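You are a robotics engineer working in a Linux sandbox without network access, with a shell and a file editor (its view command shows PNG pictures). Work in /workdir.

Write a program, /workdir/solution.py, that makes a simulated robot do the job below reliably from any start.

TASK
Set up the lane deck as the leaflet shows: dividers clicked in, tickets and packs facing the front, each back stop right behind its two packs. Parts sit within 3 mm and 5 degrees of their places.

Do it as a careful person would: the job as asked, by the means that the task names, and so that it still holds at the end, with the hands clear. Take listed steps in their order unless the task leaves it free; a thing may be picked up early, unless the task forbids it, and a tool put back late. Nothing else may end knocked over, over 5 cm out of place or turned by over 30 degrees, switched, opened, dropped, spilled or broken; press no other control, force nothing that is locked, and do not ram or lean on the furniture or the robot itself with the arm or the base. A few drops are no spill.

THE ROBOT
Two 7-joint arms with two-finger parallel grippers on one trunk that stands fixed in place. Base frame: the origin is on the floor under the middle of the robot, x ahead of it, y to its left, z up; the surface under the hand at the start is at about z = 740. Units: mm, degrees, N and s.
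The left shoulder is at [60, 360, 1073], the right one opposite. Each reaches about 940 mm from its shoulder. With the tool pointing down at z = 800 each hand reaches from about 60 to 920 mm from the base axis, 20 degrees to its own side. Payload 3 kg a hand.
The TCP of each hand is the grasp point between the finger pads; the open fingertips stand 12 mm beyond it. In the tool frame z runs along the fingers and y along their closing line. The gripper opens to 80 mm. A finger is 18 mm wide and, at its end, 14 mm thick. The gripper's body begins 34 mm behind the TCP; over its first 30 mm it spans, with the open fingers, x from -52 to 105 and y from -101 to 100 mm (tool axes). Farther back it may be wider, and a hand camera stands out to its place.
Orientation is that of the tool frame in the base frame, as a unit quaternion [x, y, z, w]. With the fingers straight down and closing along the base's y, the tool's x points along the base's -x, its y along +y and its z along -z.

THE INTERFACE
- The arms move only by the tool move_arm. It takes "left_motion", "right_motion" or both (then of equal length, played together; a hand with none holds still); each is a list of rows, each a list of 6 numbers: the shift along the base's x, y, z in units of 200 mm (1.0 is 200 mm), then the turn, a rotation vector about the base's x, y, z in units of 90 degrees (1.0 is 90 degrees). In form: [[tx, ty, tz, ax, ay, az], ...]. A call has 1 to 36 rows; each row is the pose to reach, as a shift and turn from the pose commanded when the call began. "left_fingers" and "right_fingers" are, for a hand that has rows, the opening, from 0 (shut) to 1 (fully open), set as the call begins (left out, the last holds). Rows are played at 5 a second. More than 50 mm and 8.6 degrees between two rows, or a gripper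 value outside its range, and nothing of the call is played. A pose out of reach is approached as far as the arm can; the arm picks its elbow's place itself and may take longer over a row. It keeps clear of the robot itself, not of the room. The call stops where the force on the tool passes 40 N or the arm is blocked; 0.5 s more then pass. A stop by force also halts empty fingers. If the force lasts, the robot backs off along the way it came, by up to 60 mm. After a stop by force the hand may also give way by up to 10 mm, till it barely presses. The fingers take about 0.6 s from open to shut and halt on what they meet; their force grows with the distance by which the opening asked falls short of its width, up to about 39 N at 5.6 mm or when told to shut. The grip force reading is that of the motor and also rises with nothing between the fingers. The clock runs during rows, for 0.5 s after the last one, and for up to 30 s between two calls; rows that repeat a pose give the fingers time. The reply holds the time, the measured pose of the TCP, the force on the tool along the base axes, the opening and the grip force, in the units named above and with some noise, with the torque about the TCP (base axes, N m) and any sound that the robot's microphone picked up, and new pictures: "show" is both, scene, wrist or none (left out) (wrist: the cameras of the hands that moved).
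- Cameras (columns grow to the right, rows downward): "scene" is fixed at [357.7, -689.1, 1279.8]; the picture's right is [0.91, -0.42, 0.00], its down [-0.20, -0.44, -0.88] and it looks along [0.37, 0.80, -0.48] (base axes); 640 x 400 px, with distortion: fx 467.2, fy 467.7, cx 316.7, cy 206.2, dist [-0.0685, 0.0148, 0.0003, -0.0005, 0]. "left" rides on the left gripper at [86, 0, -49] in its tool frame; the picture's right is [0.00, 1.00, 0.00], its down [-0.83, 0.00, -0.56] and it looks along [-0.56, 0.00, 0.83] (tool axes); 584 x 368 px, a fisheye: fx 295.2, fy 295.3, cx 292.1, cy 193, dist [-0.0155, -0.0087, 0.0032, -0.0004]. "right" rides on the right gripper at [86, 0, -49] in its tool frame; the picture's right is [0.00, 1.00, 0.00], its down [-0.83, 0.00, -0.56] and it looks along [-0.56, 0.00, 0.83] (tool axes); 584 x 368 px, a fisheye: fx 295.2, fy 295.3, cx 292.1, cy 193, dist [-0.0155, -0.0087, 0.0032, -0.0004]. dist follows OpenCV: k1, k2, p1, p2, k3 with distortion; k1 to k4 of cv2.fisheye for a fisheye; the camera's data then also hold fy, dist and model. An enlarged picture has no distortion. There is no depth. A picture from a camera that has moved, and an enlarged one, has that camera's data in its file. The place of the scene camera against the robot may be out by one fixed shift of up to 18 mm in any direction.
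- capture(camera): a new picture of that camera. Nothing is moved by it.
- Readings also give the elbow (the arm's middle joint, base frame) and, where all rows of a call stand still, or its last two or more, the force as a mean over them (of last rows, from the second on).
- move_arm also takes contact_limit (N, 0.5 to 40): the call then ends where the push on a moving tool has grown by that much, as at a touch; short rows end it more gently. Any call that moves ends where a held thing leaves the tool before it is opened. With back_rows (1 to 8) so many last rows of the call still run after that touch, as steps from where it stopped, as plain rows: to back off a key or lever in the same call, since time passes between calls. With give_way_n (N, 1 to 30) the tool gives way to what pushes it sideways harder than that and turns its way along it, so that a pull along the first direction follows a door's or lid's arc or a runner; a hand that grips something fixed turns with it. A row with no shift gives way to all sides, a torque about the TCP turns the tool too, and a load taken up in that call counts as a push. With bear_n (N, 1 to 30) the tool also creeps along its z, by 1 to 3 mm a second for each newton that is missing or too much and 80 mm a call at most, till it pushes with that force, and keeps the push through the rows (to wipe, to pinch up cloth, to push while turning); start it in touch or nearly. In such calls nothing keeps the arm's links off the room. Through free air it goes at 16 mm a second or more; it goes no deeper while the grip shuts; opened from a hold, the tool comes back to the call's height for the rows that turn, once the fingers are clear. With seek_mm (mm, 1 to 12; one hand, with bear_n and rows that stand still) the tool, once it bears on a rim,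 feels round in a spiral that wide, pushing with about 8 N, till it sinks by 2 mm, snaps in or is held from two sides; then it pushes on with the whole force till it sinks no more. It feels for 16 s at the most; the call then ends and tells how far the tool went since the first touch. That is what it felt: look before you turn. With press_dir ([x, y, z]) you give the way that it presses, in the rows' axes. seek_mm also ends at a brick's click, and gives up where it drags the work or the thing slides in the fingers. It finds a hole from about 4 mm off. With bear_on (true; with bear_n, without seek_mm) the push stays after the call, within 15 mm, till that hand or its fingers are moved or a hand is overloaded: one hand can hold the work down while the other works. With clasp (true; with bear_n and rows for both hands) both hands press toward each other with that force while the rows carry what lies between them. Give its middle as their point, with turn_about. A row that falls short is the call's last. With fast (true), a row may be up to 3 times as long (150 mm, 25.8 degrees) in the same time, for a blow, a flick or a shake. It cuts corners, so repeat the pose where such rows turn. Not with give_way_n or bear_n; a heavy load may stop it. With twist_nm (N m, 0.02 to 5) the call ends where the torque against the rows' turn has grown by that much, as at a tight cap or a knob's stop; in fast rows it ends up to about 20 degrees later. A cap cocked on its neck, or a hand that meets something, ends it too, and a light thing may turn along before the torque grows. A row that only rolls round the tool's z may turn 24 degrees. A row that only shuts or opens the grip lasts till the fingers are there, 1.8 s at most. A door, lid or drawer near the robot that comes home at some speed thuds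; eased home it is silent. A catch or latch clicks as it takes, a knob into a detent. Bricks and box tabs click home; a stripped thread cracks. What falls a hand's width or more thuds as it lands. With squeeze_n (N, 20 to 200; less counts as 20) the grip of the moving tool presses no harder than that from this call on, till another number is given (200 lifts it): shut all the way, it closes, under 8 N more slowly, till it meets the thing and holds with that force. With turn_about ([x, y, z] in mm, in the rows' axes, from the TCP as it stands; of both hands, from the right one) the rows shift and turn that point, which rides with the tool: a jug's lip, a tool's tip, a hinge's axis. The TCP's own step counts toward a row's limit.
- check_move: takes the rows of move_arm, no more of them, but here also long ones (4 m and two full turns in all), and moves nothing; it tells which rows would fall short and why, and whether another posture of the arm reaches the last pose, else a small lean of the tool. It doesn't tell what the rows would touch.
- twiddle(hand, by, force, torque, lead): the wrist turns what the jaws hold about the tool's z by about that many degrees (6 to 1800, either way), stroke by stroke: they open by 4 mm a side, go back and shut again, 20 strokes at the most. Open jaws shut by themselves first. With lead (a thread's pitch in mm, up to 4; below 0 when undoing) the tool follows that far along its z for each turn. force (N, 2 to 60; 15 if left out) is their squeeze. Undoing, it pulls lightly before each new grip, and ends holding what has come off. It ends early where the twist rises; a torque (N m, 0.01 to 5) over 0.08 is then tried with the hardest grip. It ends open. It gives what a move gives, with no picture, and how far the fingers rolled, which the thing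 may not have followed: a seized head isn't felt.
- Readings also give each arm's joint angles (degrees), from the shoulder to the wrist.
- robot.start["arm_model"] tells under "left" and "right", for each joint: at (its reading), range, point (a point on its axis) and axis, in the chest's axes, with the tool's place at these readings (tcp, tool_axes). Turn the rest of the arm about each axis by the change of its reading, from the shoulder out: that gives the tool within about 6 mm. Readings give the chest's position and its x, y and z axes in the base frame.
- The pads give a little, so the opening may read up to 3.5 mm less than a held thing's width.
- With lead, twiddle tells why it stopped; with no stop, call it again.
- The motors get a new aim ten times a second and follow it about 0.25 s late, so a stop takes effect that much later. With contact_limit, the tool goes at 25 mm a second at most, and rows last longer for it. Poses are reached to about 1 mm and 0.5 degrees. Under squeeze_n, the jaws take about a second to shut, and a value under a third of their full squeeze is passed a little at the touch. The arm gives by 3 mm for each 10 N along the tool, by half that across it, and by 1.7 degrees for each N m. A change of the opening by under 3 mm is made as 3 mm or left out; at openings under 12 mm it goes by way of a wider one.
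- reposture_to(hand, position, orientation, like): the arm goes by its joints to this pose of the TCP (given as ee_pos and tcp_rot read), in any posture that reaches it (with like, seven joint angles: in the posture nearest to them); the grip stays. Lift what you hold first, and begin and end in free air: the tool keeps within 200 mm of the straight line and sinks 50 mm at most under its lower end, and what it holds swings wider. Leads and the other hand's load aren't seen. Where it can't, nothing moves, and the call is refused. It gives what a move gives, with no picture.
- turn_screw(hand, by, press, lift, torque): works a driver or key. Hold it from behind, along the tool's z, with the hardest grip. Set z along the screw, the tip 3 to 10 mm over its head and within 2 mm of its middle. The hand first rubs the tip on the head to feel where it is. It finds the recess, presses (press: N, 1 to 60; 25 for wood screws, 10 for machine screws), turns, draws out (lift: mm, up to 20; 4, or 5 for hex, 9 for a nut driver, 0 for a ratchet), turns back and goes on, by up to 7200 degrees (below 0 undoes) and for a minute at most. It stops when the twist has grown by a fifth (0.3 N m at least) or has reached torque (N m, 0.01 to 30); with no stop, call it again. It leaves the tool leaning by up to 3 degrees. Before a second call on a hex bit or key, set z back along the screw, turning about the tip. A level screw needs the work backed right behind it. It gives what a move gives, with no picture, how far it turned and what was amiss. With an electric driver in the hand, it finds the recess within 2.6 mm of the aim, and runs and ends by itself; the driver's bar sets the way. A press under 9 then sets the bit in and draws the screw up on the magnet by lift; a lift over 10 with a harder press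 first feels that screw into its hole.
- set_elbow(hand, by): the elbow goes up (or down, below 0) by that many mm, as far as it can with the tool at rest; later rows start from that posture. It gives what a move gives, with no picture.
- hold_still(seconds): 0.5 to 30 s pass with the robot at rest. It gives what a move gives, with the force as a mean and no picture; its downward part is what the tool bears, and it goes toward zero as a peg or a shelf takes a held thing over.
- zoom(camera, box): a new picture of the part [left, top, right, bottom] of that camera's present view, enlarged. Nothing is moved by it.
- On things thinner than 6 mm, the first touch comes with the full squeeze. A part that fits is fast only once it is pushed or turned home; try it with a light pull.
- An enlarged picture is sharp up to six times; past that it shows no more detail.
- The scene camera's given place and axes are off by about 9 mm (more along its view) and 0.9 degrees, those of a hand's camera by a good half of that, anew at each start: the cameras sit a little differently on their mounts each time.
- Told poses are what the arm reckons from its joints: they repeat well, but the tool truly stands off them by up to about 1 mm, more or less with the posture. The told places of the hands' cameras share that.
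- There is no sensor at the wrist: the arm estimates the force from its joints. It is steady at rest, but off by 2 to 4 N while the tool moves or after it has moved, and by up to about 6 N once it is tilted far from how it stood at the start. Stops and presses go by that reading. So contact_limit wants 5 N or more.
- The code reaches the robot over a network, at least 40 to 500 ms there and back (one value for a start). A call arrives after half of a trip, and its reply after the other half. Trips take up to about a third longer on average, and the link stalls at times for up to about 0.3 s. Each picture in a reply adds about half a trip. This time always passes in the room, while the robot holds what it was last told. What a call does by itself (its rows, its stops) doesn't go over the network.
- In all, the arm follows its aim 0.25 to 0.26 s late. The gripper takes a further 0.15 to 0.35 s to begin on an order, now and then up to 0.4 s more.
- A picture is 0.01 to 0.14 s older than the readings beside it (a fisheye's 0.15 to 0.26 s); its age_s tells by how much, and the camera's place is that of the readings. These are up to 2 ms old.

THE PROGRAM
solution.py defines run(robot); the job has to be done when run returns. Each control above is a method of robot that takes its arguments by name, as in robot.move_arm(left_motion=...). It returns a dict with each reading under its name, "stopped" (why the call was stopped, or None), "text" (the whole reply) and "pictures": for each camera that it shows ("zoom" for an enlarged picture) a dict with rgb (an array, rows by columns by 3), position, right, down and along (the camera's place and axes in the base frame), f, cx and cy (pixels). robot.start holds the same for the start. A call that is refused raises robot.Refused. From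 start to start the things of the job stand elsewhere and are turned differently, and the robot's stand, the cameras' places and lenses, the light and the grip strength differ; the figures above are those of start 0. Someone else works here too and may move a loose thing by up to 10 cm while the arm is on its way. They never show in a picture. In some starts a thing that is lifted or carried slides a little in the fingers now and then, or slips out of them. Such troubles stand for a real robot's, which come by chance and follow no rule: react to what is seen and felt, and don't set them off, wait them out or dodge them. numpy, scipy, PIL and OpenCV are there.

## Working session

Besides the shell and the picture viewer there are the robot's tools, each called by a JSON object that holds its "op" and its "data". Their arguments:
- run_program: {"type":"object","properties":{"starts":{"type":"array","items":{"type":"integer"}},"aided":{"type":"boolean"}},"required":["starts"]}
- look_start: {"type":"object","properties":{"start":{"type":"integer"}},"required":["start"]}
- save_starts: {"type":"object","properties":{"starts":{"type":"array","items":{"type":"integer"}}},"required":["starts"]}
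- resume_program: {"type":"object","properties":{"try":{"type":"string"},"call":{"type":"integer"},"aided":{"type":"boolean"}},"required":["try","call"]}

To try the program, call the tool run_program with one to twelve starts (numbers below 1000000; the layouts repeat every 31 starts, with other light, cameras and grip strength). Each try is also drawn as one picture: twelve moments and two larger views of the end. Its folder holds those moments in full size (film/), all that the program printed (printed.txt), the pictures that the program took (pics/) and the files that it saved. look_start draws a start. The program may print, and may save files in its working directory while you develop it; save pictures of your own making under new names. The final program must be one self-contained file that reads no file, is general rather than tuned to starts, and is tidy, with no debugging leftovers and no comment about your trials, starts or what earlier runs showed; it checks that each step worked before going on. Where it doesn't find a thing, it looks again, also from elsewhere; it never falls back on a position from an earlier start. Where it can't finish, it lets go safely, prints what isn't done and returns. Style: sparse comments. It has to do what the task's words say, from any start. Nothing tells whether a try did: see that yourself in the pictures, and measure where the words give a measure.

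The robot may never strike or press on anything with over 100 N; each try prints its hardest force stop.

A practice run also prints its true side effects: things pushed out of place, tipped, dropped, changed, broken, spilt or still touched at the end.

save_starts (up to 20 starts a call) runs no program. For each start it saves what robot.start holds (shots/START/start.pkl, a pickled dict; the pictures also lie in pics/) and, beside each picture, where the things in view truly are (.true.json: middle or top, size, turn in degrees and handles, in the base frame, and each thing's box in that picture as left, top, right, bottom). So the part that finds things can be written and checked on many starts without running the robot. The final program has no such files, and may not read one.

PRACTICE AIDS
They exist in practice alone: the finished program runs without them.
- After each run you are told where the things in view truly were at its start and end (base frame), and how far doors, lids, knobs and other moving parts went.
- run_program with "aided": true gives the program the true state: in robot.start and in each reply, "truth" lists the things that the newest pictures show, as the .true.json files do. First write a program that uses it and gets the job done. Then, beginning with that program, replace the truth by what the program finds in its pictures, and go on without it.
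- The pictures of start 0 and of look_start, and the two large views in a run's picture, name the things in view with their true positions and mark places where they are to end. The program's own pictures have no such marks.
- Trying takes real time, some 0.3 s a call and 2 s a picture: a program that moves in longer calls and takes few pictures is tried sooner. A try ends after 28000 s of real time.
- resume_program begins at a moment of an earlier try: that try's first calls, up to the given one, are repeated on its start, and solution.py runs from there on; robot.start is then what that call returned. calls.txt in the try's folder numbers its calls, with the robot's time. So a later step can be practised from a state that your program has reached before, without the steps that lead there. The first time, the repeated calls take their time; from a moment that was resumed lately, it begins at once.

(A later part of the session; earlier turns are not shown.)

View /workdir/runs/036_start1009/film.png

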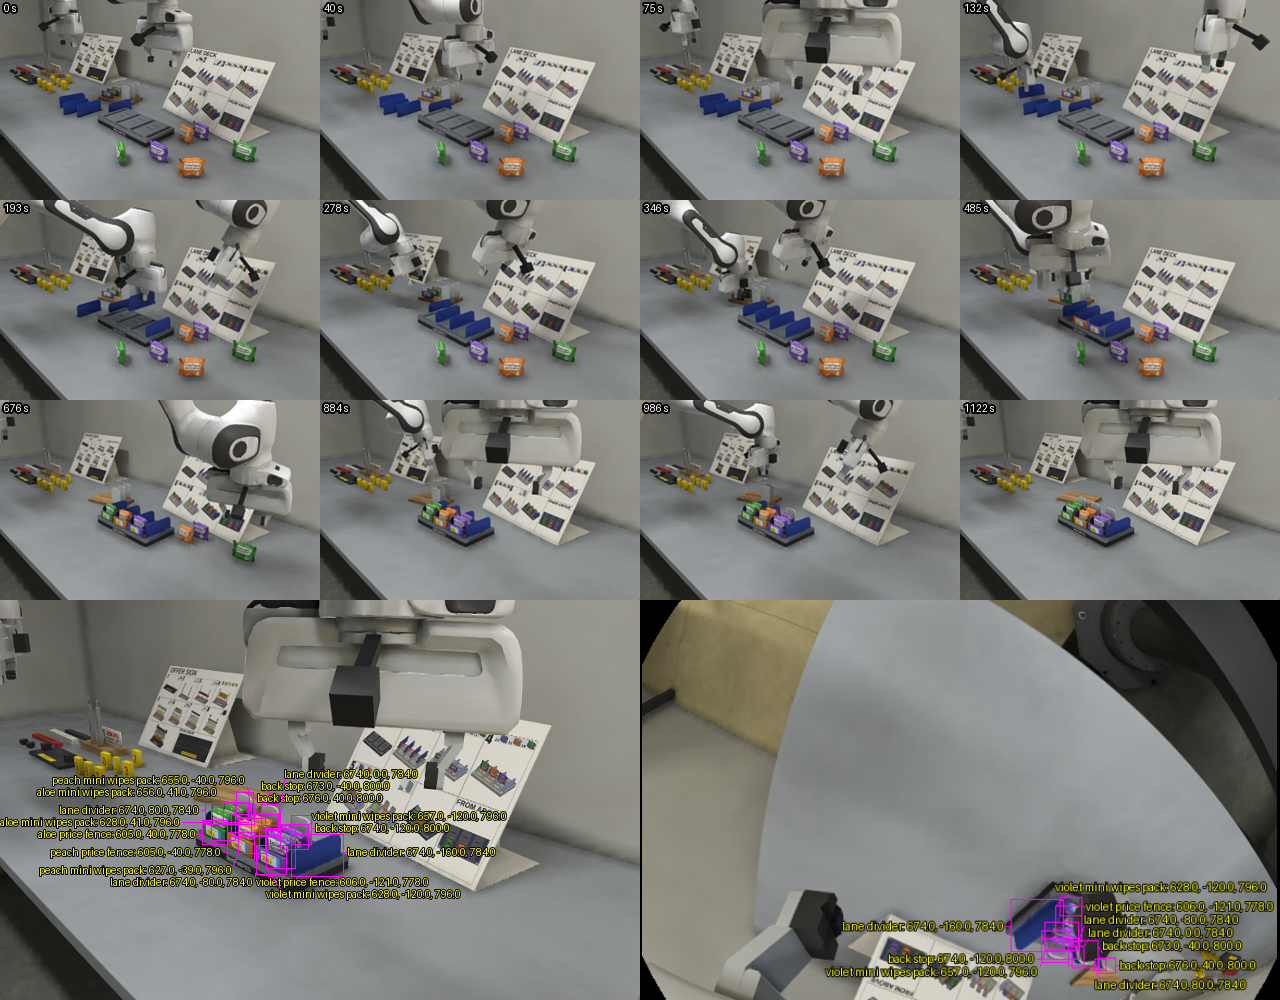

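```bash
cd /workdir; ls runs/036_start1008 runs/036_start1008/film; head -c 600 runs/036_start1008/calls.txt; echo; grep -n -i "stop" runs/036_start1008/calls.txt | grep -v "changed by" | cut -c1-260 | head; cmp solution.py runs/036_start1008/solution.py && echo same
```

```text
runs/036_start1008:
calls.txt
film
film.png
pics
printed.txt
solution.py

runs/036_start1008/film:
00_0s.png
01_38s.png
02_89s.png
03_160s.png
04_238s.png
05_332s.png
06_470s.png
07_653s.png
08_902s.png
09_1056s.png
10_1234s.png
11_1372s.png
1 6.5 s move_arm
2 7.5 s set_elbow
3 11.3 s move_arm
4 11.6 s zoom
5 14.5 s move_arm
6 14.7 s zoom
7 19.2 s move_arm
8 21.8 s move_arm
9 22.1 s zoom
10 25.2 s move_arm
11 25.4 s zoom
12 27.9 s move_arm
13 28.2 s zoom
14 31.7 s move_arm
15 32.9 s set_elbow
16 34.2 s set_elbow
17 38.2 s move_arm
18 38.5 s zoom
19 41.4 s move_arm
20 42.4 s set_elbow
21 42.7 s zoom
22 47.2 s move_arm
23 49.8 s move_arm
24 50.0 s zoom
25 53.2 s move_arm
26 53.4 s zoom
27 55.9 s move_arm
28 56.2 s zoom
29 66.2 s move_arm
30 67.8 s set_elbow
31 70.4 s move_arm
32 70.7 s capture
33 74.0 s move_arm
34 74.2 s capture
35
same
```

```bash
cd /workdir && cat > t61.py <<'EOF'
import sys,glob,cv2,numpy as np
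ims=[]
for d in sorted(glob.glob(f'runs/{sys.argv[1]}_*')):
    f=sorted(glob.glob(d+'/pics/*zoom*.png'),key=lambda p:int(p.split('/')[-1].split('_')[0]))[-1]
    im=cv2.rotate(cv2.imread(f),cv2.ROTATE_180); h,w=im.shape[:2]
    im=cv2.resize(im[int(h*.15):int(h*.87),int(w*.08):int(w*.92)],(320,274),interpolation=cv2.INTER_AREA)
    cv2.putText(im,d.split('start')[1],(4,16),0,.55,(0,0,255),2); ims.append(im)
while len(ims)%4: ims.append(ims[0]*0)
cv2.imwrite('v/a.png',np.vstack([np.hstack(ims[i:i+4]) for i in range(0,len(ims),4)]))
EOF
python3 t61.py 036
```

```text
(no output)
```

View /workdir/v/a.png

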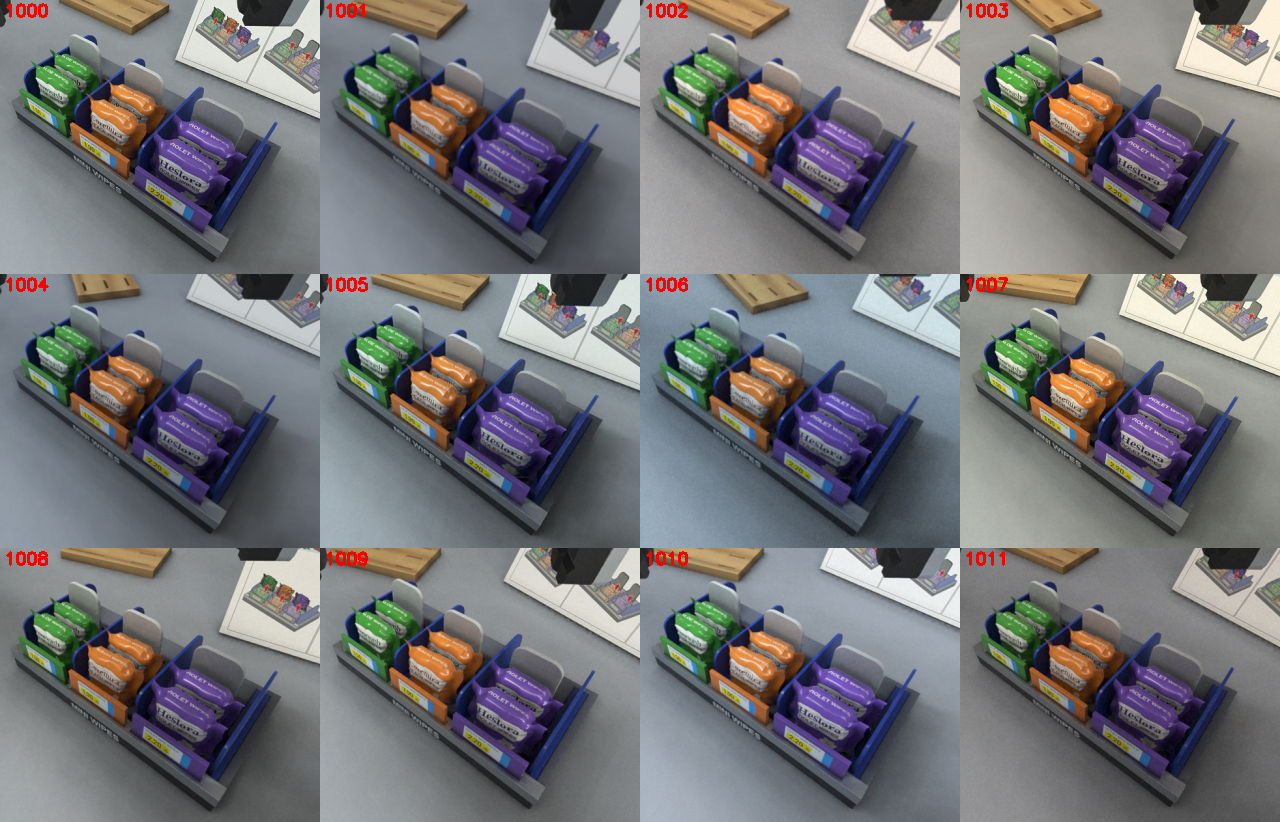

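{"op": "run_program", "data": {"starts": [1012,1013,1014,1015,1016,1017,1018,1019,1020,1021,1022,1023]}}

```text
start 1012: the program ran to its end; ended at 1230 s after 541 calls; force stops 0; side effects: none; picture: runs/037_start1012/film.png
truly, at the start (base frame, mm): aloe price fence middle [808.0, 346.0, 766.0], turned -67.0 degrees; back stop middle [815.0, 229.0, 788.0], turned -67.0 degrees; aloe mini wipes pack middle [477.0, -41.0, 768.0], turned -55.0 degrees; aloe mini wipes pack middle [738.0, -276.0, 768.0], turned -113.0 degrees; peach price fence middle [845.0, 362.0, 766.0], turned -67.0 degrees; back stop middle [851.0, 245.0, 788.0], turned -67.0 degrees; peach mini wipes pack middle [649.0, -167.0, 768.0], turned -100.0 degrees; peach mini wipes pack middle [566.0, -304.0, 768.0], turned -95.0 degrees; violet price fence middle [771.0, 330.0, 766.0], turned -67.0 degrees; back stop middle [888.0, 261.0, 788.0], turned -67.0 degrees; violet mini wipes pack middle [733.0, -118.0, 768.0], turned -174.0 degrees; violet mini wipes pack middle [617.0, -320.0, 768.0], turned -90.0 degrees; lane divider middle [616.0, 265.0, 766.0], turned -96.0 degrees; lane divider middle [634.0, 225.0, 766.0], turned -91.0 degrees; lane divider middle [598.0, 324.0, 766.0], turned -98.0 degrees; lane divider middle [530.0, 433.0, 766.0], turned -78.0 degrees
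truly, at the end (base frame, mm): aloe price fence middle [555.0, 140.0, 778.0], turned -90.0 degrees; back stop middle [625.0, 140.0, 800.0], turned -90.0 degrees; aloe mini wipes pack middle [606.0, 141.0, 796.0], turned -90.0 degrees; aloe mini wipes pack middle [579.0, 139.0, 796.0], turned -90.0 degrees; peach price fence middle [555.0, 59.0, 778.0], turned -90.0 degrees; back stop middle [623.0, 60.0, 800.0], turned -90.0 degrees; peach mini wipes pack middle [577.0, 61.0, 796.0], turned -90.0 degrees; peach mini wipes pack middle [606.0, 60.0, 796.0], turned -90.0 degrees; violet price fence middle [556.0, -20.0, 778.0], turned -90.0 degrees; back stop middle [624.0, -20.0, 800.0], turned -90.0 degrees; violet mini wipes pack middle [578.0, -22.0, 796.0], turned -90.0 degrees; violet mini wipes pack middle [607.0, -21.0, 796.0], turned -90.0 degrees; lane divider middle [624.0, 100.0, 784.0], turned -90.0 degrees; lane divider middle [624.0, 180.0, 784.0], turned -90.0 degrees; lane divider middle [624.0, -60.0, 784.0], turned -90.0 degrees; lane divider middle [624.0, 20.0, 784.0], turned -90.0 degrees
The lane deck is set up.

start 1013: the program ran to its end; ended at 1233 s after 514 calls; force stops 0; side effects: none; picture: runs/037_start1013/film.png
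truly, at the start (base frame, mm): aloe price fence middle [760.0, 285.0, 766.0], turned -89.0 degrees; back stop middle [723.0, 174.0, 788.0], turned -89.0 degrees; aloe mini wipes pack middle [522.0, -236.0, 768.0], turned -80.0 degrees; aloe mini wipes pack middle [755.0, -387.0, 768.0], turned -94.0 degrees; peach price fence middle [800.0, 286.0, 766.0], turned -89.0 degrees; back stop middle [763.0, 175.0, 788.0], turned -89.0 degrees; peach mini wipes pack middle [672.0, -278.0, 768.0], turned 112.0 degrees; peach mini wipes pack middle [453.0, -301.0, 768.0], turned -67.0 degrees; violet price fence middle [720.0, 284.0, 766.0], turned -89.0 degrees; back stop middle [803.0, 176.0, 788.0], turned -89.0 degrees; violet mini wipes pack middle [729.0, -240.0, 768.0], turned -87.0 degrees; violet mini wipes pack middle [696.0, -389.0, 768.0], turned -91.0 degrees; lane divider middle [611.0, 169.0, 766.0], turned -92.0 degrees; lane divider middle [602.0, 212.0, 766.0], turned -98.0 degrees; lane divider middle [609.0, 253.0, 766.0], turned -89.0 degrees; lane divider middle [537.0, 336.0, 745.0], turned -54.0 degrees
truly, at the end (base frame, mm): aloe price fence middle [555.0, 40.0, 778.0], turned -90.0 degrees; back stop middle [623.0, 40.0, 800.0], turned -90.0 degrees; aloe mini wipes pack middle [579.0, 40.0, 796.0], turned -89.0 degrees; aloe mini wipes pack middle [607.0, 39.0, 796.0], turned -89.0 degrees; peach price fence middle [555.0, -40.0, 778.0], turned -90.0 degrees; back stop middle [623.0, -40.0, 800.0], turned -90.0 degrees; peach mini wipes pack middle [578.0, -40.0, 796.0], turned -90.0 degrees; peach mini wipes pack middle [607.0, -41.0, 796.0], turned -89.0 degrees; violet price fence middle [555.0, -120.0, 778.0], turned -90.0 degrees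; back stop middle [623.0, -120.0, 800.0], turned -90.0 degrees; violet mini wipes pack middle [579.0, -121.0, 796.0], turned -90.0 degrees; violet mini wipes pack middle [607.0, -122.0, 796.0], turned -89.0 degrees; lane divider middle [624.0, 80.0, 784.0], turned -90.0 degrees; lane divider middle [624.0, 0.0, 784.0], turned -90.0 degrees; lane divider middle [624.0, -80.0, 784.0], turned -90.0 degrees; lane divider middle [624.0, -160.0, 784.0], turned -90.0 degrees
The lane deck is set up.

start 1014: the program ran to its end; ended at 1263 s after 571 calls; force stops 0; side effects: none; picture: runs/037_start1014/film.png
truly, at the start (base frame, mm): aloe price fence middle [793.0, 248.0, 766.0], turned -58.0 degrees; back stop middle [818.0, 134.0, 788.0], turned -58.0 degrees; aloe mini wipes pack middle [625.0, -267.0, 768.0], turned -71.0 degrees; aloe mini wipes pack middle [709.0, -384.0, 768.0], turned -91.0 degrees; peach price fence middle [827.0, 270.0, 766.0], turned -58.0 degrees; back stop middle [852.0, 156.0, 788.0], turned -58.0 degrees; peach mini wipes pack middle [524.0, -249.0, 768.0], turned -78.0 degrees; peach mini wipes pack middle [456.0, -241.0, 768.0], turned -75.0 degrees; violet price fence middle [759.0, 227.0, 766.0], turned -58.0 degrees; back stop middle [886.0, 177.0, 788.0], turned -58.0 degrees; violet mini wipes pack middle [766.0, -278.0, 768.0], turned -68.0 degrees; violet mini wipes pack middle [603.0, -375.0, 768.0], turned -102.0 degrees; lane divider middle [488.0, 154.0, 766.0], turned -78.0 degrees; lane divider middle [641.0, 188.0, 766.0], turned -82.0 degrees; lane divider middle [565.0, 248.0, 766.0], turned -82.0 degrees; lane divider middle [491.0, 323.0, 766.0], turned -70.0 degrees
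truly, at the end (base frame, mm): aloe price fence middle [555.0, 40.0, 778.0], turned -90.0 degrees; back stop middle [624.0, 40.0, 800.0], turned -90.0 degrees; aloe mini wipes pack middle [606.0, 39.0, 796.0], turned -90.0 degrees; aloe mini wipes pack middle [579.0, 40.0, 796.0], turned -90.0 degrees; peach price fence middle [555.0, -40.0, 778.0], turned -90.0 degrees; back stop middle [624.0, -40.0, 800.0], turned -90.0 degrees; peach mini wipes pack middle [578.0, -39.0, 796.0], turned -90.0 degrees; peach mini wipes pack middle [604.0, -39.0, 796.0], turned -90.0 degrees; violet price fence middle [555.0, -120.0, 778.0], turned -90.0 degrees; back stop middle [624.0, -120.0, 800.0], turned -90.0 degrees; violet mini wipes pack middle [606.0, -120.0, 796.0], turned -89.0 degrees; violet mini wipes pack middle [578.0, -121.0, 796.0], turned -90.0 degrees; lane divider middle [624.0, -160.0, 784.0], turned -90.0 degrees; lane divider middle [624.0, 0.0, 784.0], turned -90.0 degrees; lane divider middle [624.0, -80.0, 784.0], turned -90.0 degrees; lane divider middle [624.0, 80.0, 784.0], turned -90.0 degrees
the green price fence slipped out of the left hand
The lane deck is set up.

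start 1015: the program ran to its end; ended at 1147 s after 533 calls; force stops 0; side effects: none; picture: runs/037_start1015/film.png
truly, at the start (base frame, mm): aloe price fence middle [771.0, 145.0, 766.0], turned -81.0 degrees; back stop middle [749.0, 30.0, 788.0], turned -81.0 degrees; aloe mini wipes pack middle [595.0, -338.0, 768.0], turned 65.0 degrees; aloe mini wipes pack middle [790.0, -402.0, 768.0], turned -83.0 degrees; peach price fence middle [811.0, 151.0, 766.0], turned -81.0 degrees; back stop middle [789.0, 36.0, 788.0], turned -81.0 degrees; peach mini wipes pack middle [669.0, -296.0, 768.0], turned -103.0 degrees; peach mini wipes pack middle [489.0, -409.0, 768.0], turned -115.0 degrees; violet price fence middle [732.0, 139.0, 766.0], turned -81.0 degrees; back stop middle [828.0, 42.0, 788.0], turned -81.0 degrees; violet mini wipes pack middle [806.0, -303.0, 768.0], turned -85.0 degrees; violet mini wipes pack middle [554.0, -455.0, 768.0], turned -77.0 degrees; lane divider middle [557.0, 117.0, 766.0], turned -88.0 degrees; lane divider middle [523.0, 85.0, 766.0], turned -90.0 degrees; lane divider middle [555.0, 174.0, 766.0], turned -67.0 degrees; lane divider middle [674.0, 276.0, 766.0], turned -118.0 degrees
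truly, at the end (base frame, mm): aloe price fence middle [556.0, -10.0, 778.0], turned -90.0 degrees; back stop middle [623.0, -10.0, 800.0], turned -90.0 degrees; aloe mini wipes pack middle [607.0, -11.0, 796.0], turned -90.0 degrees; aloe mini wipes pack middle [578.0, -10.0, 796.0], turned -90.0 degrees; peach price fence middle [556.0, -89.0, 778.0], turned -90.0 degrees; back stop middle [623.0, -90.0, 800.0], turned -90.0 degrees; peach mini wipes pack middle [578.0, -90.0, 796.0], turned -90.0 degrees; peach mini wipes pack middle [606.0, -90.0, 796.0], turned -89.0 degrees; violet price fence middle [556.0, -170.0, 778.0], turned -90.0 degrees; back stop middle [623.0, -169.0, 800.0], turned -90.0 degrees; violet mini wipes pack middle [606.0, -171.0, 796.0], turned -90.0 degrees; violet mini wipes pack middle [579.0, -171.0, 796.0], turned -90.0 degrees; lane divider middle [624.0, -50.0, 784.0], turned -90.0 degrees; lane divider middle [624.0, 30.0, 784.0], turned -90.0 degrees; lane divider middle [624.0, -210.0, 784.0], turned -90.0 degrees; lane divider middle [624.0, -130.0, 784.0], turned -90.0 degrees
The lane deck is set up.

start 1016: the program ran to its end; ended at 1268 s after 595 calls; force stops 0; side effects: none; picture: runs/037_start1016/film.png
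truly, at the start (base frame, mm): aloe price fence middle [826.0, 345.0, 766.0], turned -108.0 degrees; back stop middle [755.0, 252.0, 788.0], turned -108.0 degrees; aloe mini wipes pack middle [504.0, -186.0, 768.0], turned -79.0 degrees; aloe mini wipes pack middle [771.0, -321.0, 768.0], turned -81.0 degrees; peach price fence middle [864.0, 333.0, 766.0], turned -108.0 degrees; back stop middle [793.0, 240.0, 788.0], turned -108.0 degrees; peach mini wipes pack middle [646.0, -187.0, 768.0], turned -94.0 degrees; peach mini wipes pack middle [539.0, -324.0, 768.0], turned -94.0 degrees; violet price fence middle [788.0, 357.0, 766.0], turned -108.0 degrees; back stop middle [831.0, 228.0, 788.0], turned -108.0 degrees; violet mini wipes pack middle [754.0, -132.0, 768.0], turned -85.0 degrees; violet mini wipes pack middle [635.0, -347.0, 768.0], turned -82.0 degrees; lane divider middle [540.0, 185.0, 766.0], turned -95.0 degrees; lane divider middle [614.0, 241.0, 766.0], turned -84.0 degrees; lane divider middle [571.0, 291.0, 766.0], turned -102.0 degrees; lane divider middle [576.0, 363.0, 766.0], turned -91.0 degrees
truly, at the end (base frame, mm): aloe price fence middle [556.0, 90.0, 778.0], turned -90.0 degrees; back stop middle [623.0, 90.0, 800.0], turned 90.0 degrees; aloe mini wipes pack middle [579.0, 89.0, 796.0], turned -90.0 degrees; aloe mini wipes pack middle [606.0, 89.0, 796.0], turned -89.0 degrees; peach price fence middle [556.0, 10.0, 778.0], turned -90.0 degrees; back stop middle [624.0, 10.0, 800.0], turned -90.0 degrees; peach mini wipes pack middle [578.0, 11.0, 796.0], turned -90.0 degrees; peach mini wipes pack middle [605.0, 9.0, 796.0], turned -89.0 degrees; violet price fence middle [556.0, -70.0, 778.0], turned -90.0 degrees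; back stop middle [624.0, -70.0, 800.0], turned -89.0 degrees; violet mini wipes pack middle [577.0, -70.0, 796.0], turned -90.0 degrees; violet mini wipes pack middle [606.0, -70.0, 796.0], turned -89.0 degrees; lane divider middle [624.0, 130.0, 784.0], turned -90.0 degrees; lane divider middle [624.0, 50.0, 784.0], turned -90.0 degrees; lane divider middle [624.0, -110.0, 784.0], turned -90.0 degrees; lane divider middle [624.0, -30.0, 784.0], turned -90.0 degrees
no hand can get at the orange price fence
the violet pack slipped out of the right hand
the back stop slipped out of the left hand
The lane deck is set up.

start 1017: the program ran to its end; ended at 1131 s after 545 calls; force stops 0; side effects: none; picture: runs/037_start1017/film.png
truly, at the start (base frame, mm): aloe price fence middle [835.0, 308.0, 766.0], turned -74.0 degrees; back stop middle [828.0, 191.0, 788.0], turned -74.0 degrees; aloe mini wipes pack middle [626.0, -219.0, 768.0], turned -78.0 degrees; aloe mini wipes pack middle [865.0, -340.0, 768.0], turned -178.0 degrees; peach price fence middle [874.0, 319.0, 766.0], turned -74.0 degrees; back stop middle [866.0, 202.0, 788.0], turned -74.0 degrees; peach mini wipes pack middle [692.0, -216.0, 768.0], turned -92.0 degrees; peach mini wipes pack middle [580.0, -346.0, 768.0], turned -7.0 degrees; violet price fence middle [797.0, 297.0, 766.0], turned -74.0 degrees; back stop middle [905.0, 214.0, 788.0], turned -74.0 degrees; violet mini wipes pack middle [770.0, -142.0, 768.0], turned -90.0 degrees; violet mini wipes pack middle [573.0, -225.0, 768.0], turned -94.0 degrees; lane divider middle [579.0, 208.0, 766.0], turned -100.0 degrees; lane divider middle [658.0, 268.0, 766.0], turned -94.0 degrees; lane divider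 middle [583.0, 317.0, 766.0], turned -89.0 degrees; lane divider middle [687.0, 388.0, 766.0], turned -108.0 degrees
truly, at the end (base frame, mm): aloe price fence middle [605.0, 90.0, 778.0], turned -90.0 degrees; back stop middle [674.0, 90.0, 800.0], turned -90.0 degrees; aloe mini wipes pack middle [628.0, 90.0, 796.0], turned -90.0 degrees; aloe mini wipes pack middle [656.0, 91.0, 796.0], turned -90.0 degrees; peach price fence middle [605.0, 10.0, 778.0], turned -90.0 degrees; back stop middle [673.0, 10.0, 800.0], turned -90.0 degrees; peach mini wipes pack middle [656.0, 10.0, 796.0], turned -90.0 degrees; peach mini wipes pack middle [627.0, 11.0, 796.0], turned -90.0 degrees; violet price fence middle [605.0, -70.0, 778.0], turned -90.0 degrees; back stop middle [673.0, -69.0, 800.0], turned -90.0 degrees; violet mini wipes pack middle [628.0, -71.0, 796.0], turned -90.0 degrees; violet mini wipes pack middle [656.0, -71.0, 796.0], turned -89.0 degrees; lane divider middle [674.0, 130.0, 784.0], turned -90.0 degrees; lane divider middle [674.0, -30.0, 784.0], turned -90.0 degrees; lane divider middle [674.0, 50.0, 784.0], turned -90.0 degrees; lane divider middle [674.0, -110.0, 784.0], turned -90.0 degrees
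The lane deck is set up.

start 1018: the program ran to its end; ended at 1286 s after 554 calls; force stops 0; side effects: none; picture: runs/037_start1018/film.png
truly, at the start (base frame, mm): aloe price fence middle [774.0, 306.0, 766.0], turned -94.0 degrees; back stop middle [726.0, 198.0, 788.0], turned -94.0 degrees; aloe mini wipes pack middle [568.0, -167.0, 768.0], turned -104.0 degrees; aloe mini wipes pack middle [807.0, -160.0, 768.0], turned -83.0 degrees; peach price fence middle [814.0, 303.0, 766.0], turned -94.0 degrees; back stop middle [766.0, 196.0, 788.0], turned -94.0 degrees; peach mini wipes pack middle [677.0, -145.0, 768.0], turned -88.0 degrees; peach mini wipes pack middle [562.0, -262.0, 768.0], turned -177.0 degrees; violet price fence middle [734.0, 308.0, 766.0], turned -94.0 degrees; back stop middle [806.0, 193.0, 788.0], turned -94.0 degrees; violet mini wipes pack middle [728.0, -97.0, 768.0], turned -78.0 degrees; violet mini wipes pack middle [701.0, -304.0, 768.0], turned -65.0 degrees; lane divider middle [547.0, 257.0, 745.0], turned 73.0 degrees; lane divider middle [595.0, 314.0, 766.0], turned -84.0 degrees; lane divider middle [627.0, 357.0, 766.0], turned -91.0 degrees; lane divider middle [566.0, 416.0, 766.0], turned -88.0 degrees
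truly, at the end (base frame, mm): aloe price fence middle [556.0, 140.0, 778.0], turned -90.0 degrees; back stop middle [624.0, 140.0, 800.0], turned -89.0 degrees; aloe mini wipes pack middle [577.0, 140.0, 796.0], turned -90.0 degrees; aloe mini wipes pack middle [605.0, 140.0, 796.0], turned -89.0 degrees; peach price fence middle [556.0, 59.0, 778.0], turned -90.0 degrees; back stop middle [623.0, 60.0, 800.0], turned -90.0 degrees; peach mini wipes pack middle [605.0, 59.0, 796.0], turned -89.0 degrees; peach mini wipes pack middle [577.0, 61.0, 796.0], turned -90.0 degrees; violet price fence middle [556.0, -21.0, 778.0], turned -90.0 degrees; back stop middle [623.0, -20.0, 800.0], turned -90.0 degrees; violet mini wipes pack middle [605.0, -20.0, 796.0], turned -90.0 degrees; violet mini wipes pack middle [578.0, -21.0, 796.0], turned -90.0 degrees; lane divider middle [624.0, 180.0, 784.0], turned -90.0 degrees; lane divider middle [624.0, 20.0, 784.0], turned -90.0 degrees; lane divider middle [624.0, 100.0, 784.0], turned -90.0 degrees; lane divider middle [624.0, -60.0, 784.0], turned -90.0 degrees
the divider is not where it was
The lane deck is set up.

start 1019: the program ran to its end; ended at 1241 s after 558 calls; force stops 0; side effects: none; picture: runs/037_start1019/film.png
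truly, at the start (base frame, mm): aloe price fence middle [834.0, 287.0, 766.0], turned -115.0 degrees; back stop middle [751.0, 205.0, 788.0], turned -115.0 degrees; aloe mini wipes pack middle [584.0, -212.0, 768.0], turned -117.0 degrees; aloe mini wipes pack middle [749.0, -317.0, 768.0], turned -97.0 degrees; peach price fence middle [870.0, 270.0, 766.0], turned -115.0 degrees; back stop middle [788.0, 188.0, 788.0], turned -115.0 degrees; peach mini wipes pack middle [678.0, -180.0, 768.0], turned -94.0 degrees; peach mini wipes pack middle [532.0, -347.0, 768.0], turned -116.0 degrees; violet price fence middle [798.0, 304.0, 766.0], turned -115.0 degrees; back stop middle [824.0, 171.0, 788.0], turned -115.0 degrees; violet mini wipes pack middle [747.0, -221.0, 768.0], turned -81.0 degrees; violet mini wipes pack middle [679.0, -348.0, 768.0], turned -56.0 degrees; lane divider middle [577.0, 188.0, 766.0], turned -71.0 degrees; lane divider middle [634.0, 260.0, 766.0], turned -101.0 degrees; lane divider middle [610.0, 309.0, 766.0], turned -90.0 degrees; lane divider middle [600.0, 384.0, 766.0], turned -64.0 degrees
truly, at the end (base frame, mm): aloe price fence middle [556.0, 90.0, 778.0], turned -90.0 degrees; back stop middle [624.0, 90.0, 800.0], turned -90.0 degrees; aloe mini wipes pack middle [579.0, 89.0, 796.0], turned -90.0 degrees; aloe mini wipes pack middle [606.0, 90.0, 796.0], turned -90.0 degrees; peach price fence middle [556.0, 10.0, 778.0], turned -90.0 degrees; back stop middle [623.0, 10.0, 800.0], turned -90.0 degrees; peach mini wipes pack middle [607.0, 9.0, 796.0], turned -90.0 degrees; peach mini wipes pack middle [578.0, 10.0, 796.0], turned -90.0 degrees; violet price fence middle [556.0, -70.0, 778.0], turned -90.0 degrees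; back stop middle [623.0, -70.0, 800.0], turned -90.0 degrees; violet mini wipes pack middle [607.0, -71.0, 796.0], turned -90.0 degrees; violet mini wipes pack middle [578.0, -70.0, 796.0], turned -90.0 degrees; lane divider middle [624.0, 130.0, 784.0], turned -90.0 degrees; lane divider middle [624.0, -110.0, 784.0], turned -90.0 degrees; lane divider middle [624.0, -30.0, 784.0], turned -90.0 degrees; lane divider middle [624.0, 50.0, 784.0], turned -90.0 degrees
The lane deck is set up.

start 1020: the program ran to its end; ended at 1177 s after 541 calls; force stops 0; side effects: none; picture: runs/037_start1020/film.png
truly, at the start (base frame, mm): aloe price fence middle [814.0, 318.0, 766.0], turned -70.0 degrees; back stop middle [814.0, 201.0, 788.0], turned -70.0 degrees; aloe mini wipes pack middle [504.0, -182.0, 768.0], turned 152.0 degrees; aloe mini wipes pack middle [760.0, -317.0, 768.0], turned -144.0 degrees; peach price fence middle [852.0, 332.0, 766.0], turned -70.0 degrees; back stop middle [851.0, 215.0, 788.0], turned -70.0 degrees; peach mini wipes pack middle [649.0, -206.0, 768.0], turned -92.0 degrees; peach mini wipes pack middle [482.0, -320.0, 768.0], turned -122.0 degrees; violet price fence middle [776.0, 304.0, 766.0], turned -70.0 degrees; back stop middle [889.0, 228.0, 788.0], turned -70.0 degrees; violet mini wipes pack middle [737.0, -185.0, 768.0], turned -87.0 degrees; violet mini wipes pack middle [613.0, -326.0, 768.0], turned -107.0 degrees; lane divider middle [667.0, 184.0, 766.0], turned -78.0 degrees; lane divider middle [565.0, 248.0, 766.0], turned -111.0 degrees; lane divider middle [607.0, 301.0, 766.0], turned -93.0 degrees; lane divider middle [668.0, 366.0, 766.0], turned -104.0 degrees
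truly, at the end (base frame, mm): aloe price fence middle [556.0, 90.0, 778.0], turned -90.0 degrees; back stop middle [624.0, 90.0, 800.0], turned -90.0 degrees; aloe mini wipes pack middle [606.0, 90.0, 796.0], turned -89.0 degrees; aloe mini wipes pack middle [578.0, 90.0, 796.0], turned -89.0 degrees; peach price fence middle [555.0, 10.0, 778.0], turned -90.0 degrees; back stop middle [625.0, 10.0, 800.0], turned -90.0 degrees; peach mini wipes pack middle [578.0, 11.0, 796.0], turned -90.0 degrees; peach mini wipes pack middle [606.0, 9.0, 796.0], turned -89.0 degrees; violet price fence middle [556.0, -71.0, 778.0], turned -90.0 degrees; back stop middle [623.0, -70.0, 800.0], turned -90.0 degrees; violet mini wipes pack middle [606.0, -71.0, 796.0], turned -90.0 degrees; violet mini wipes pack middle [579.0, -71.0, 796.0], turned -90.0 degrees; lane divider middle [624.0, 130.0, 784.0], turned -90.0 degrees; lane divider middle [624.0, -30.0, 784.0], turned -90.0 degrees; lane divider middle [624.0, 50.0, 784.0], turned -90.0 degrees; lane divider middle [624.0, -110.0, 784.0], turned -90.0 degrees
The lane deck is set up.

start 1021: the program ran to its end; ended at 1194 s after 598 calls; force stops 0; side effects: none; picture: runs/037_start1021/film.png
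truly, at the start (base frame, mm): aloe price fence middle [811.0, 297.0, 766.0], turned -84.0 degrees; back stop middle [782.0, 183.0, 788.0], turned -84.0 degrees; aloe mini wipes pack middle [557.0, -202.0, 768.0], turned -94.0 degrees; aloe mini wipes pack middle [717.0, -368.0, 768.0], turned -83.0 degrees; peach price fence middle [850.0, 301.0, 766.0], turned -84.0 degrees; back stop middle [821.0, 187.0, 788.0], turned -84.0 degrees; peach mini wipes pack middle [653.0, -219.0, 768.0], turned -95.0 degrees; peach mini wipes pack middle [535.0, -290.0, 768.0], turned 172.0 degrees; violet price fence middle [771.0, 293.0, 766.0], turned -84.0 degrees; back stop middle [861.0, 191.0, 788.0], turned -84.0 degrees; violet mini wipes pack middle [760.0, -165.0, 768.0], turned 132.0 degrees; violet mini wipes pack middle [614.0, -330.0, 768.0], turned -77.0 degrees; lane divider middle [650.0, 213.0, 766.0], turned -102.0 degrees; lane divider middle [500.0, 255.0, 766.0], turned -82.0 degrees; lane divider middle [607.0, 310.0, 766.0], turned -94.0 degrees; lane divider middle [613.0, 390.0, 766.0], turned -93.0 degrees
truly, at the end (base frame, mm): aloe price fence middle [555.0, 90.0, 778.0], turned -90.0 degrees; back stop middle [623.0, 90.0, 800.0], turned -90.0 degrees; aloe mini wipes pack middle [577.0, 89.0, 796.0], turned -90.0 degrees; aloe mini wipes pack middle [606.0, 89.0, 796.0], turned -90.0 degrees; peach price fence middle [556.0, 10.0, 778.0], turned -90.0 degrees; back stop middle [623.0, 10.0, 800.0], turned -90.0 degrees; peach mini wipes pack middle [578.0, 10.0, 796.0], turned -89.0 degrees; peach mini wipes pack middle [605.0, 10.0, 796.0], turned -90.0 degrees; violet price fence middle [556.0, -70.0, 778.0], turned -90.0 degrees; back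 stop middle [621.0, -70.0, 800.0], turned -90.0 degrees; violet mini wipes pack middle [605.0, -71.0, 796.0], turned -89.0 degrees; violet mini wipes pack middle [578.0, -70.0, 796.0], turned -90.0 degrees; lane divider middle [624.0, 50.0, 784.0], turned -90.0 degrees; lane divider middle [624.0, 130.0, 784.0], turned -90.0 degrees; lane divider middle [624.0, -30.0, 784.0], turned -90.0 degrees; lane divider middle [624.0, -110.0, 784.0], turned -90.0 degrees
the deck's holes do not show in the pictures
the back stop slipped out of the left hand
The lane deck is set up.

start 1022: the program ran to its end; ended at 1079 s after 540 calls; force stops 0; side effects: none; picture: runs/037_start1022/film.png
truly, at the start (base frame, mm): aloe price fence middle [831.0, 249.0, 766.0], turned -95.0 degrees; back stop middle [782.0, 143.0, 788.0], turned -95.0 degrees; aloe mini wipes pack middle [649.0, -250.0, 768.0], turned -67.0 degrees; aloe mini wipes pack middle [790.0, -287.0, 768.0], turned -168.0 degrees; peach price fence middle [871.0, 246.0, 766.0], turned -95.0 degrees; back stop middle [821.0, 140.0, 788.0], turned -95.0 degrees; peach mini wipes pack middle [711.0, -206.0, 768.0], turned -91.0 degrees; peach mini wipes pack middle [540.0, -326.0, 768.0], turned -108.0 degrees; violet price fence middle [791.0, 253.0, 766.0], turned -95.0 degrees; back stop middle [861.0, 136.0, 788.0], turned -95.0 degrees; violet mini wipes pack middle [813.0, -123.0, 768.0], turned -73.0 degrees; violet mini wipes pack middle [632.0, -343.0, 768.0], turned -125.0 degrees; lane divider middle [653.0, 186.0, 766.0], turned -86.0 degrees; lane divider middle [538.0, 251.0, 766.0], turned -100.0 degrees; lane divider middle [668.0, 279.0, 766.0], turned -57.0 degrees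; lane divider middle [579.0, 378.0, 766.0], turned -73.0 degrees
truly, at the end (base frame, mm): aloe price fence middle [605.0, 90.0, 778.0], turned -90.0 degrees; back stop middle [674.0, 90.0, 800.0], turned -90.0 degrees; aloe mini wipes pack middle [656.0, 90.0, 796.0], turned -91.0 degrees; aloe mini wipes pack middle [628.0, 90.0, 796.0], turned -90.0 degrees; peach price fence middle [606.0, 9.0, 778.0], turned -90.0 degrees; back stop middle [674.0, 10.0, 800.0], turned -90.0 degrees; peach mini wipes pack middle [656.0, 9.0, 796.0], turned -90.0 degrees; peach mini wipes pack middle [628.0, 10.0, 796.0], turned -90.0 degrees; violet price fence middle [605.0, -70.0, 778.0], turned -90.0 degrees; back stop middle [673.0, -70.0, 800.0], turned -90.0 degrees; violet mini wipes pack middle [656.0, -70.0, 796.0], turned -90.0 degrees; violet mini wipes pack middle [629.0, -71.0, 796.0], turned -89.0 degrees; lane divider middle [674.0, 50.0, 784.0], turned -90.0 degrees; lane divider middle [674.0, -110.0, 784.0], turned -90.0 degrees; lane divider middle [674.0, 130.0, 784.0], turned -90.0 degrees; lane divider middle [674.0, -30.0, 784.0], turned -90.0 degrees
The lane deck is set up.

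start 1023: the program ran to its end; ended at 1111 s after 537 calls; force stops 0; side effects: none; picture: runs/037_start1023/film.png
truly, at the start (base frame, mm): aloe price fence middle [775.0, 365.0, 766.0], turned -54.0 degrees; back stop middle [807.0, 252.0, 788.0], turned -54.0 degrees; aloe mini wipes pack middle [624.0, -177.0, 768.0], turned -116.0 degrees; aloe mini wipes pack middle [820.0, -167.0, 768.0], turned -66.0 degrees; peach price fence middle [807.0, 388.0, 766.0], turned -54.0 degrees; back stop middle [839.0, 276.0, 788.0], turned -54.0 degrees; peach mini wipes pack middle [687.0, -170.0, 768.0], turned -86.0 degrees; peach mini wipes pack middle [478.0, -200.0, 768.0], turned -54.0 degrees; violet price fence middle [742.0, 341.0, 766.0], turned -54.0 degrees; back stop middle [872.0, 299.0, 788.0], turned -54.0 degrees; violet mini wipes pack middle [761.0, -79.0, 768.0], turned -92.0 degrees; violet mini wipes pack middle [697.0, -318.0, 768.0], turned -85.0 degrees; lane divider middle [610.0, 270.0, 766.0], turned -96.0 degrees; lane divider middle [599.0, 311.0, 766.0], turned -86.0 degrees; lane divider middle [607.0, 358.0, 766.0], turned -82.0 degrees; lane divider middle [608.0, 427.0, 766.0], turned -62.0 degrees
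truly, at the end (base frame, mm): aloe price fence middle [555.0, 140.0, 778.0], turned -90.0 degrees; back stop middle [623.0, 140.0, 800.0], turned -90.0 degrees; aloe mini wipes pack middle [579.0, 139.0, 796.0], turned -90.0 degrees; aloe mini wipes pack middle [606.0, 139.0, 796.0], turned -90.0 degrees; peach price fence middle [556.0, 60.0, 778.0], turned -90.0 degrees; back stop middle [623.0, 60.0, 800.0], turned -90.0 degrees; peach mini wipes pack middle [606.0, 60.0, 796.0], turned -89.0 degrees; peach mini wipes pack middle [577.0, 60.0, 796.0], turned -90.0 degrees; violet price fence middle [555.0, -20.0, 778.0], turned -90.0 degrees; back stop middle [623.0, -20.0, 800.0], turned -90.0 degrees; violet mini wipes pack middle [578.0, -21.0, 796.0], turned -90.0 degrees; violet mini wipes pack middle [606.0, -21.0, 796.0], turned -90.0 degrees; lane divider middle [624.0, 180.0, 784.0], turned -90.0 degrees; lane divider middle [624.0, 100.0, 784.0], turned -90.0 degrees; lane divider middle [624.0, 20.0, 784.0], turned -90.0 degrees; lane divider middle [624.0, -60.0, 784.0], turned -90.0 degrees
The lane deck is set up.
```

```bash
cd /workdir && python3 t61.py 037 && cmp solution.py runs/037_start1021/solution.py && echo same
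```

```text
same
```

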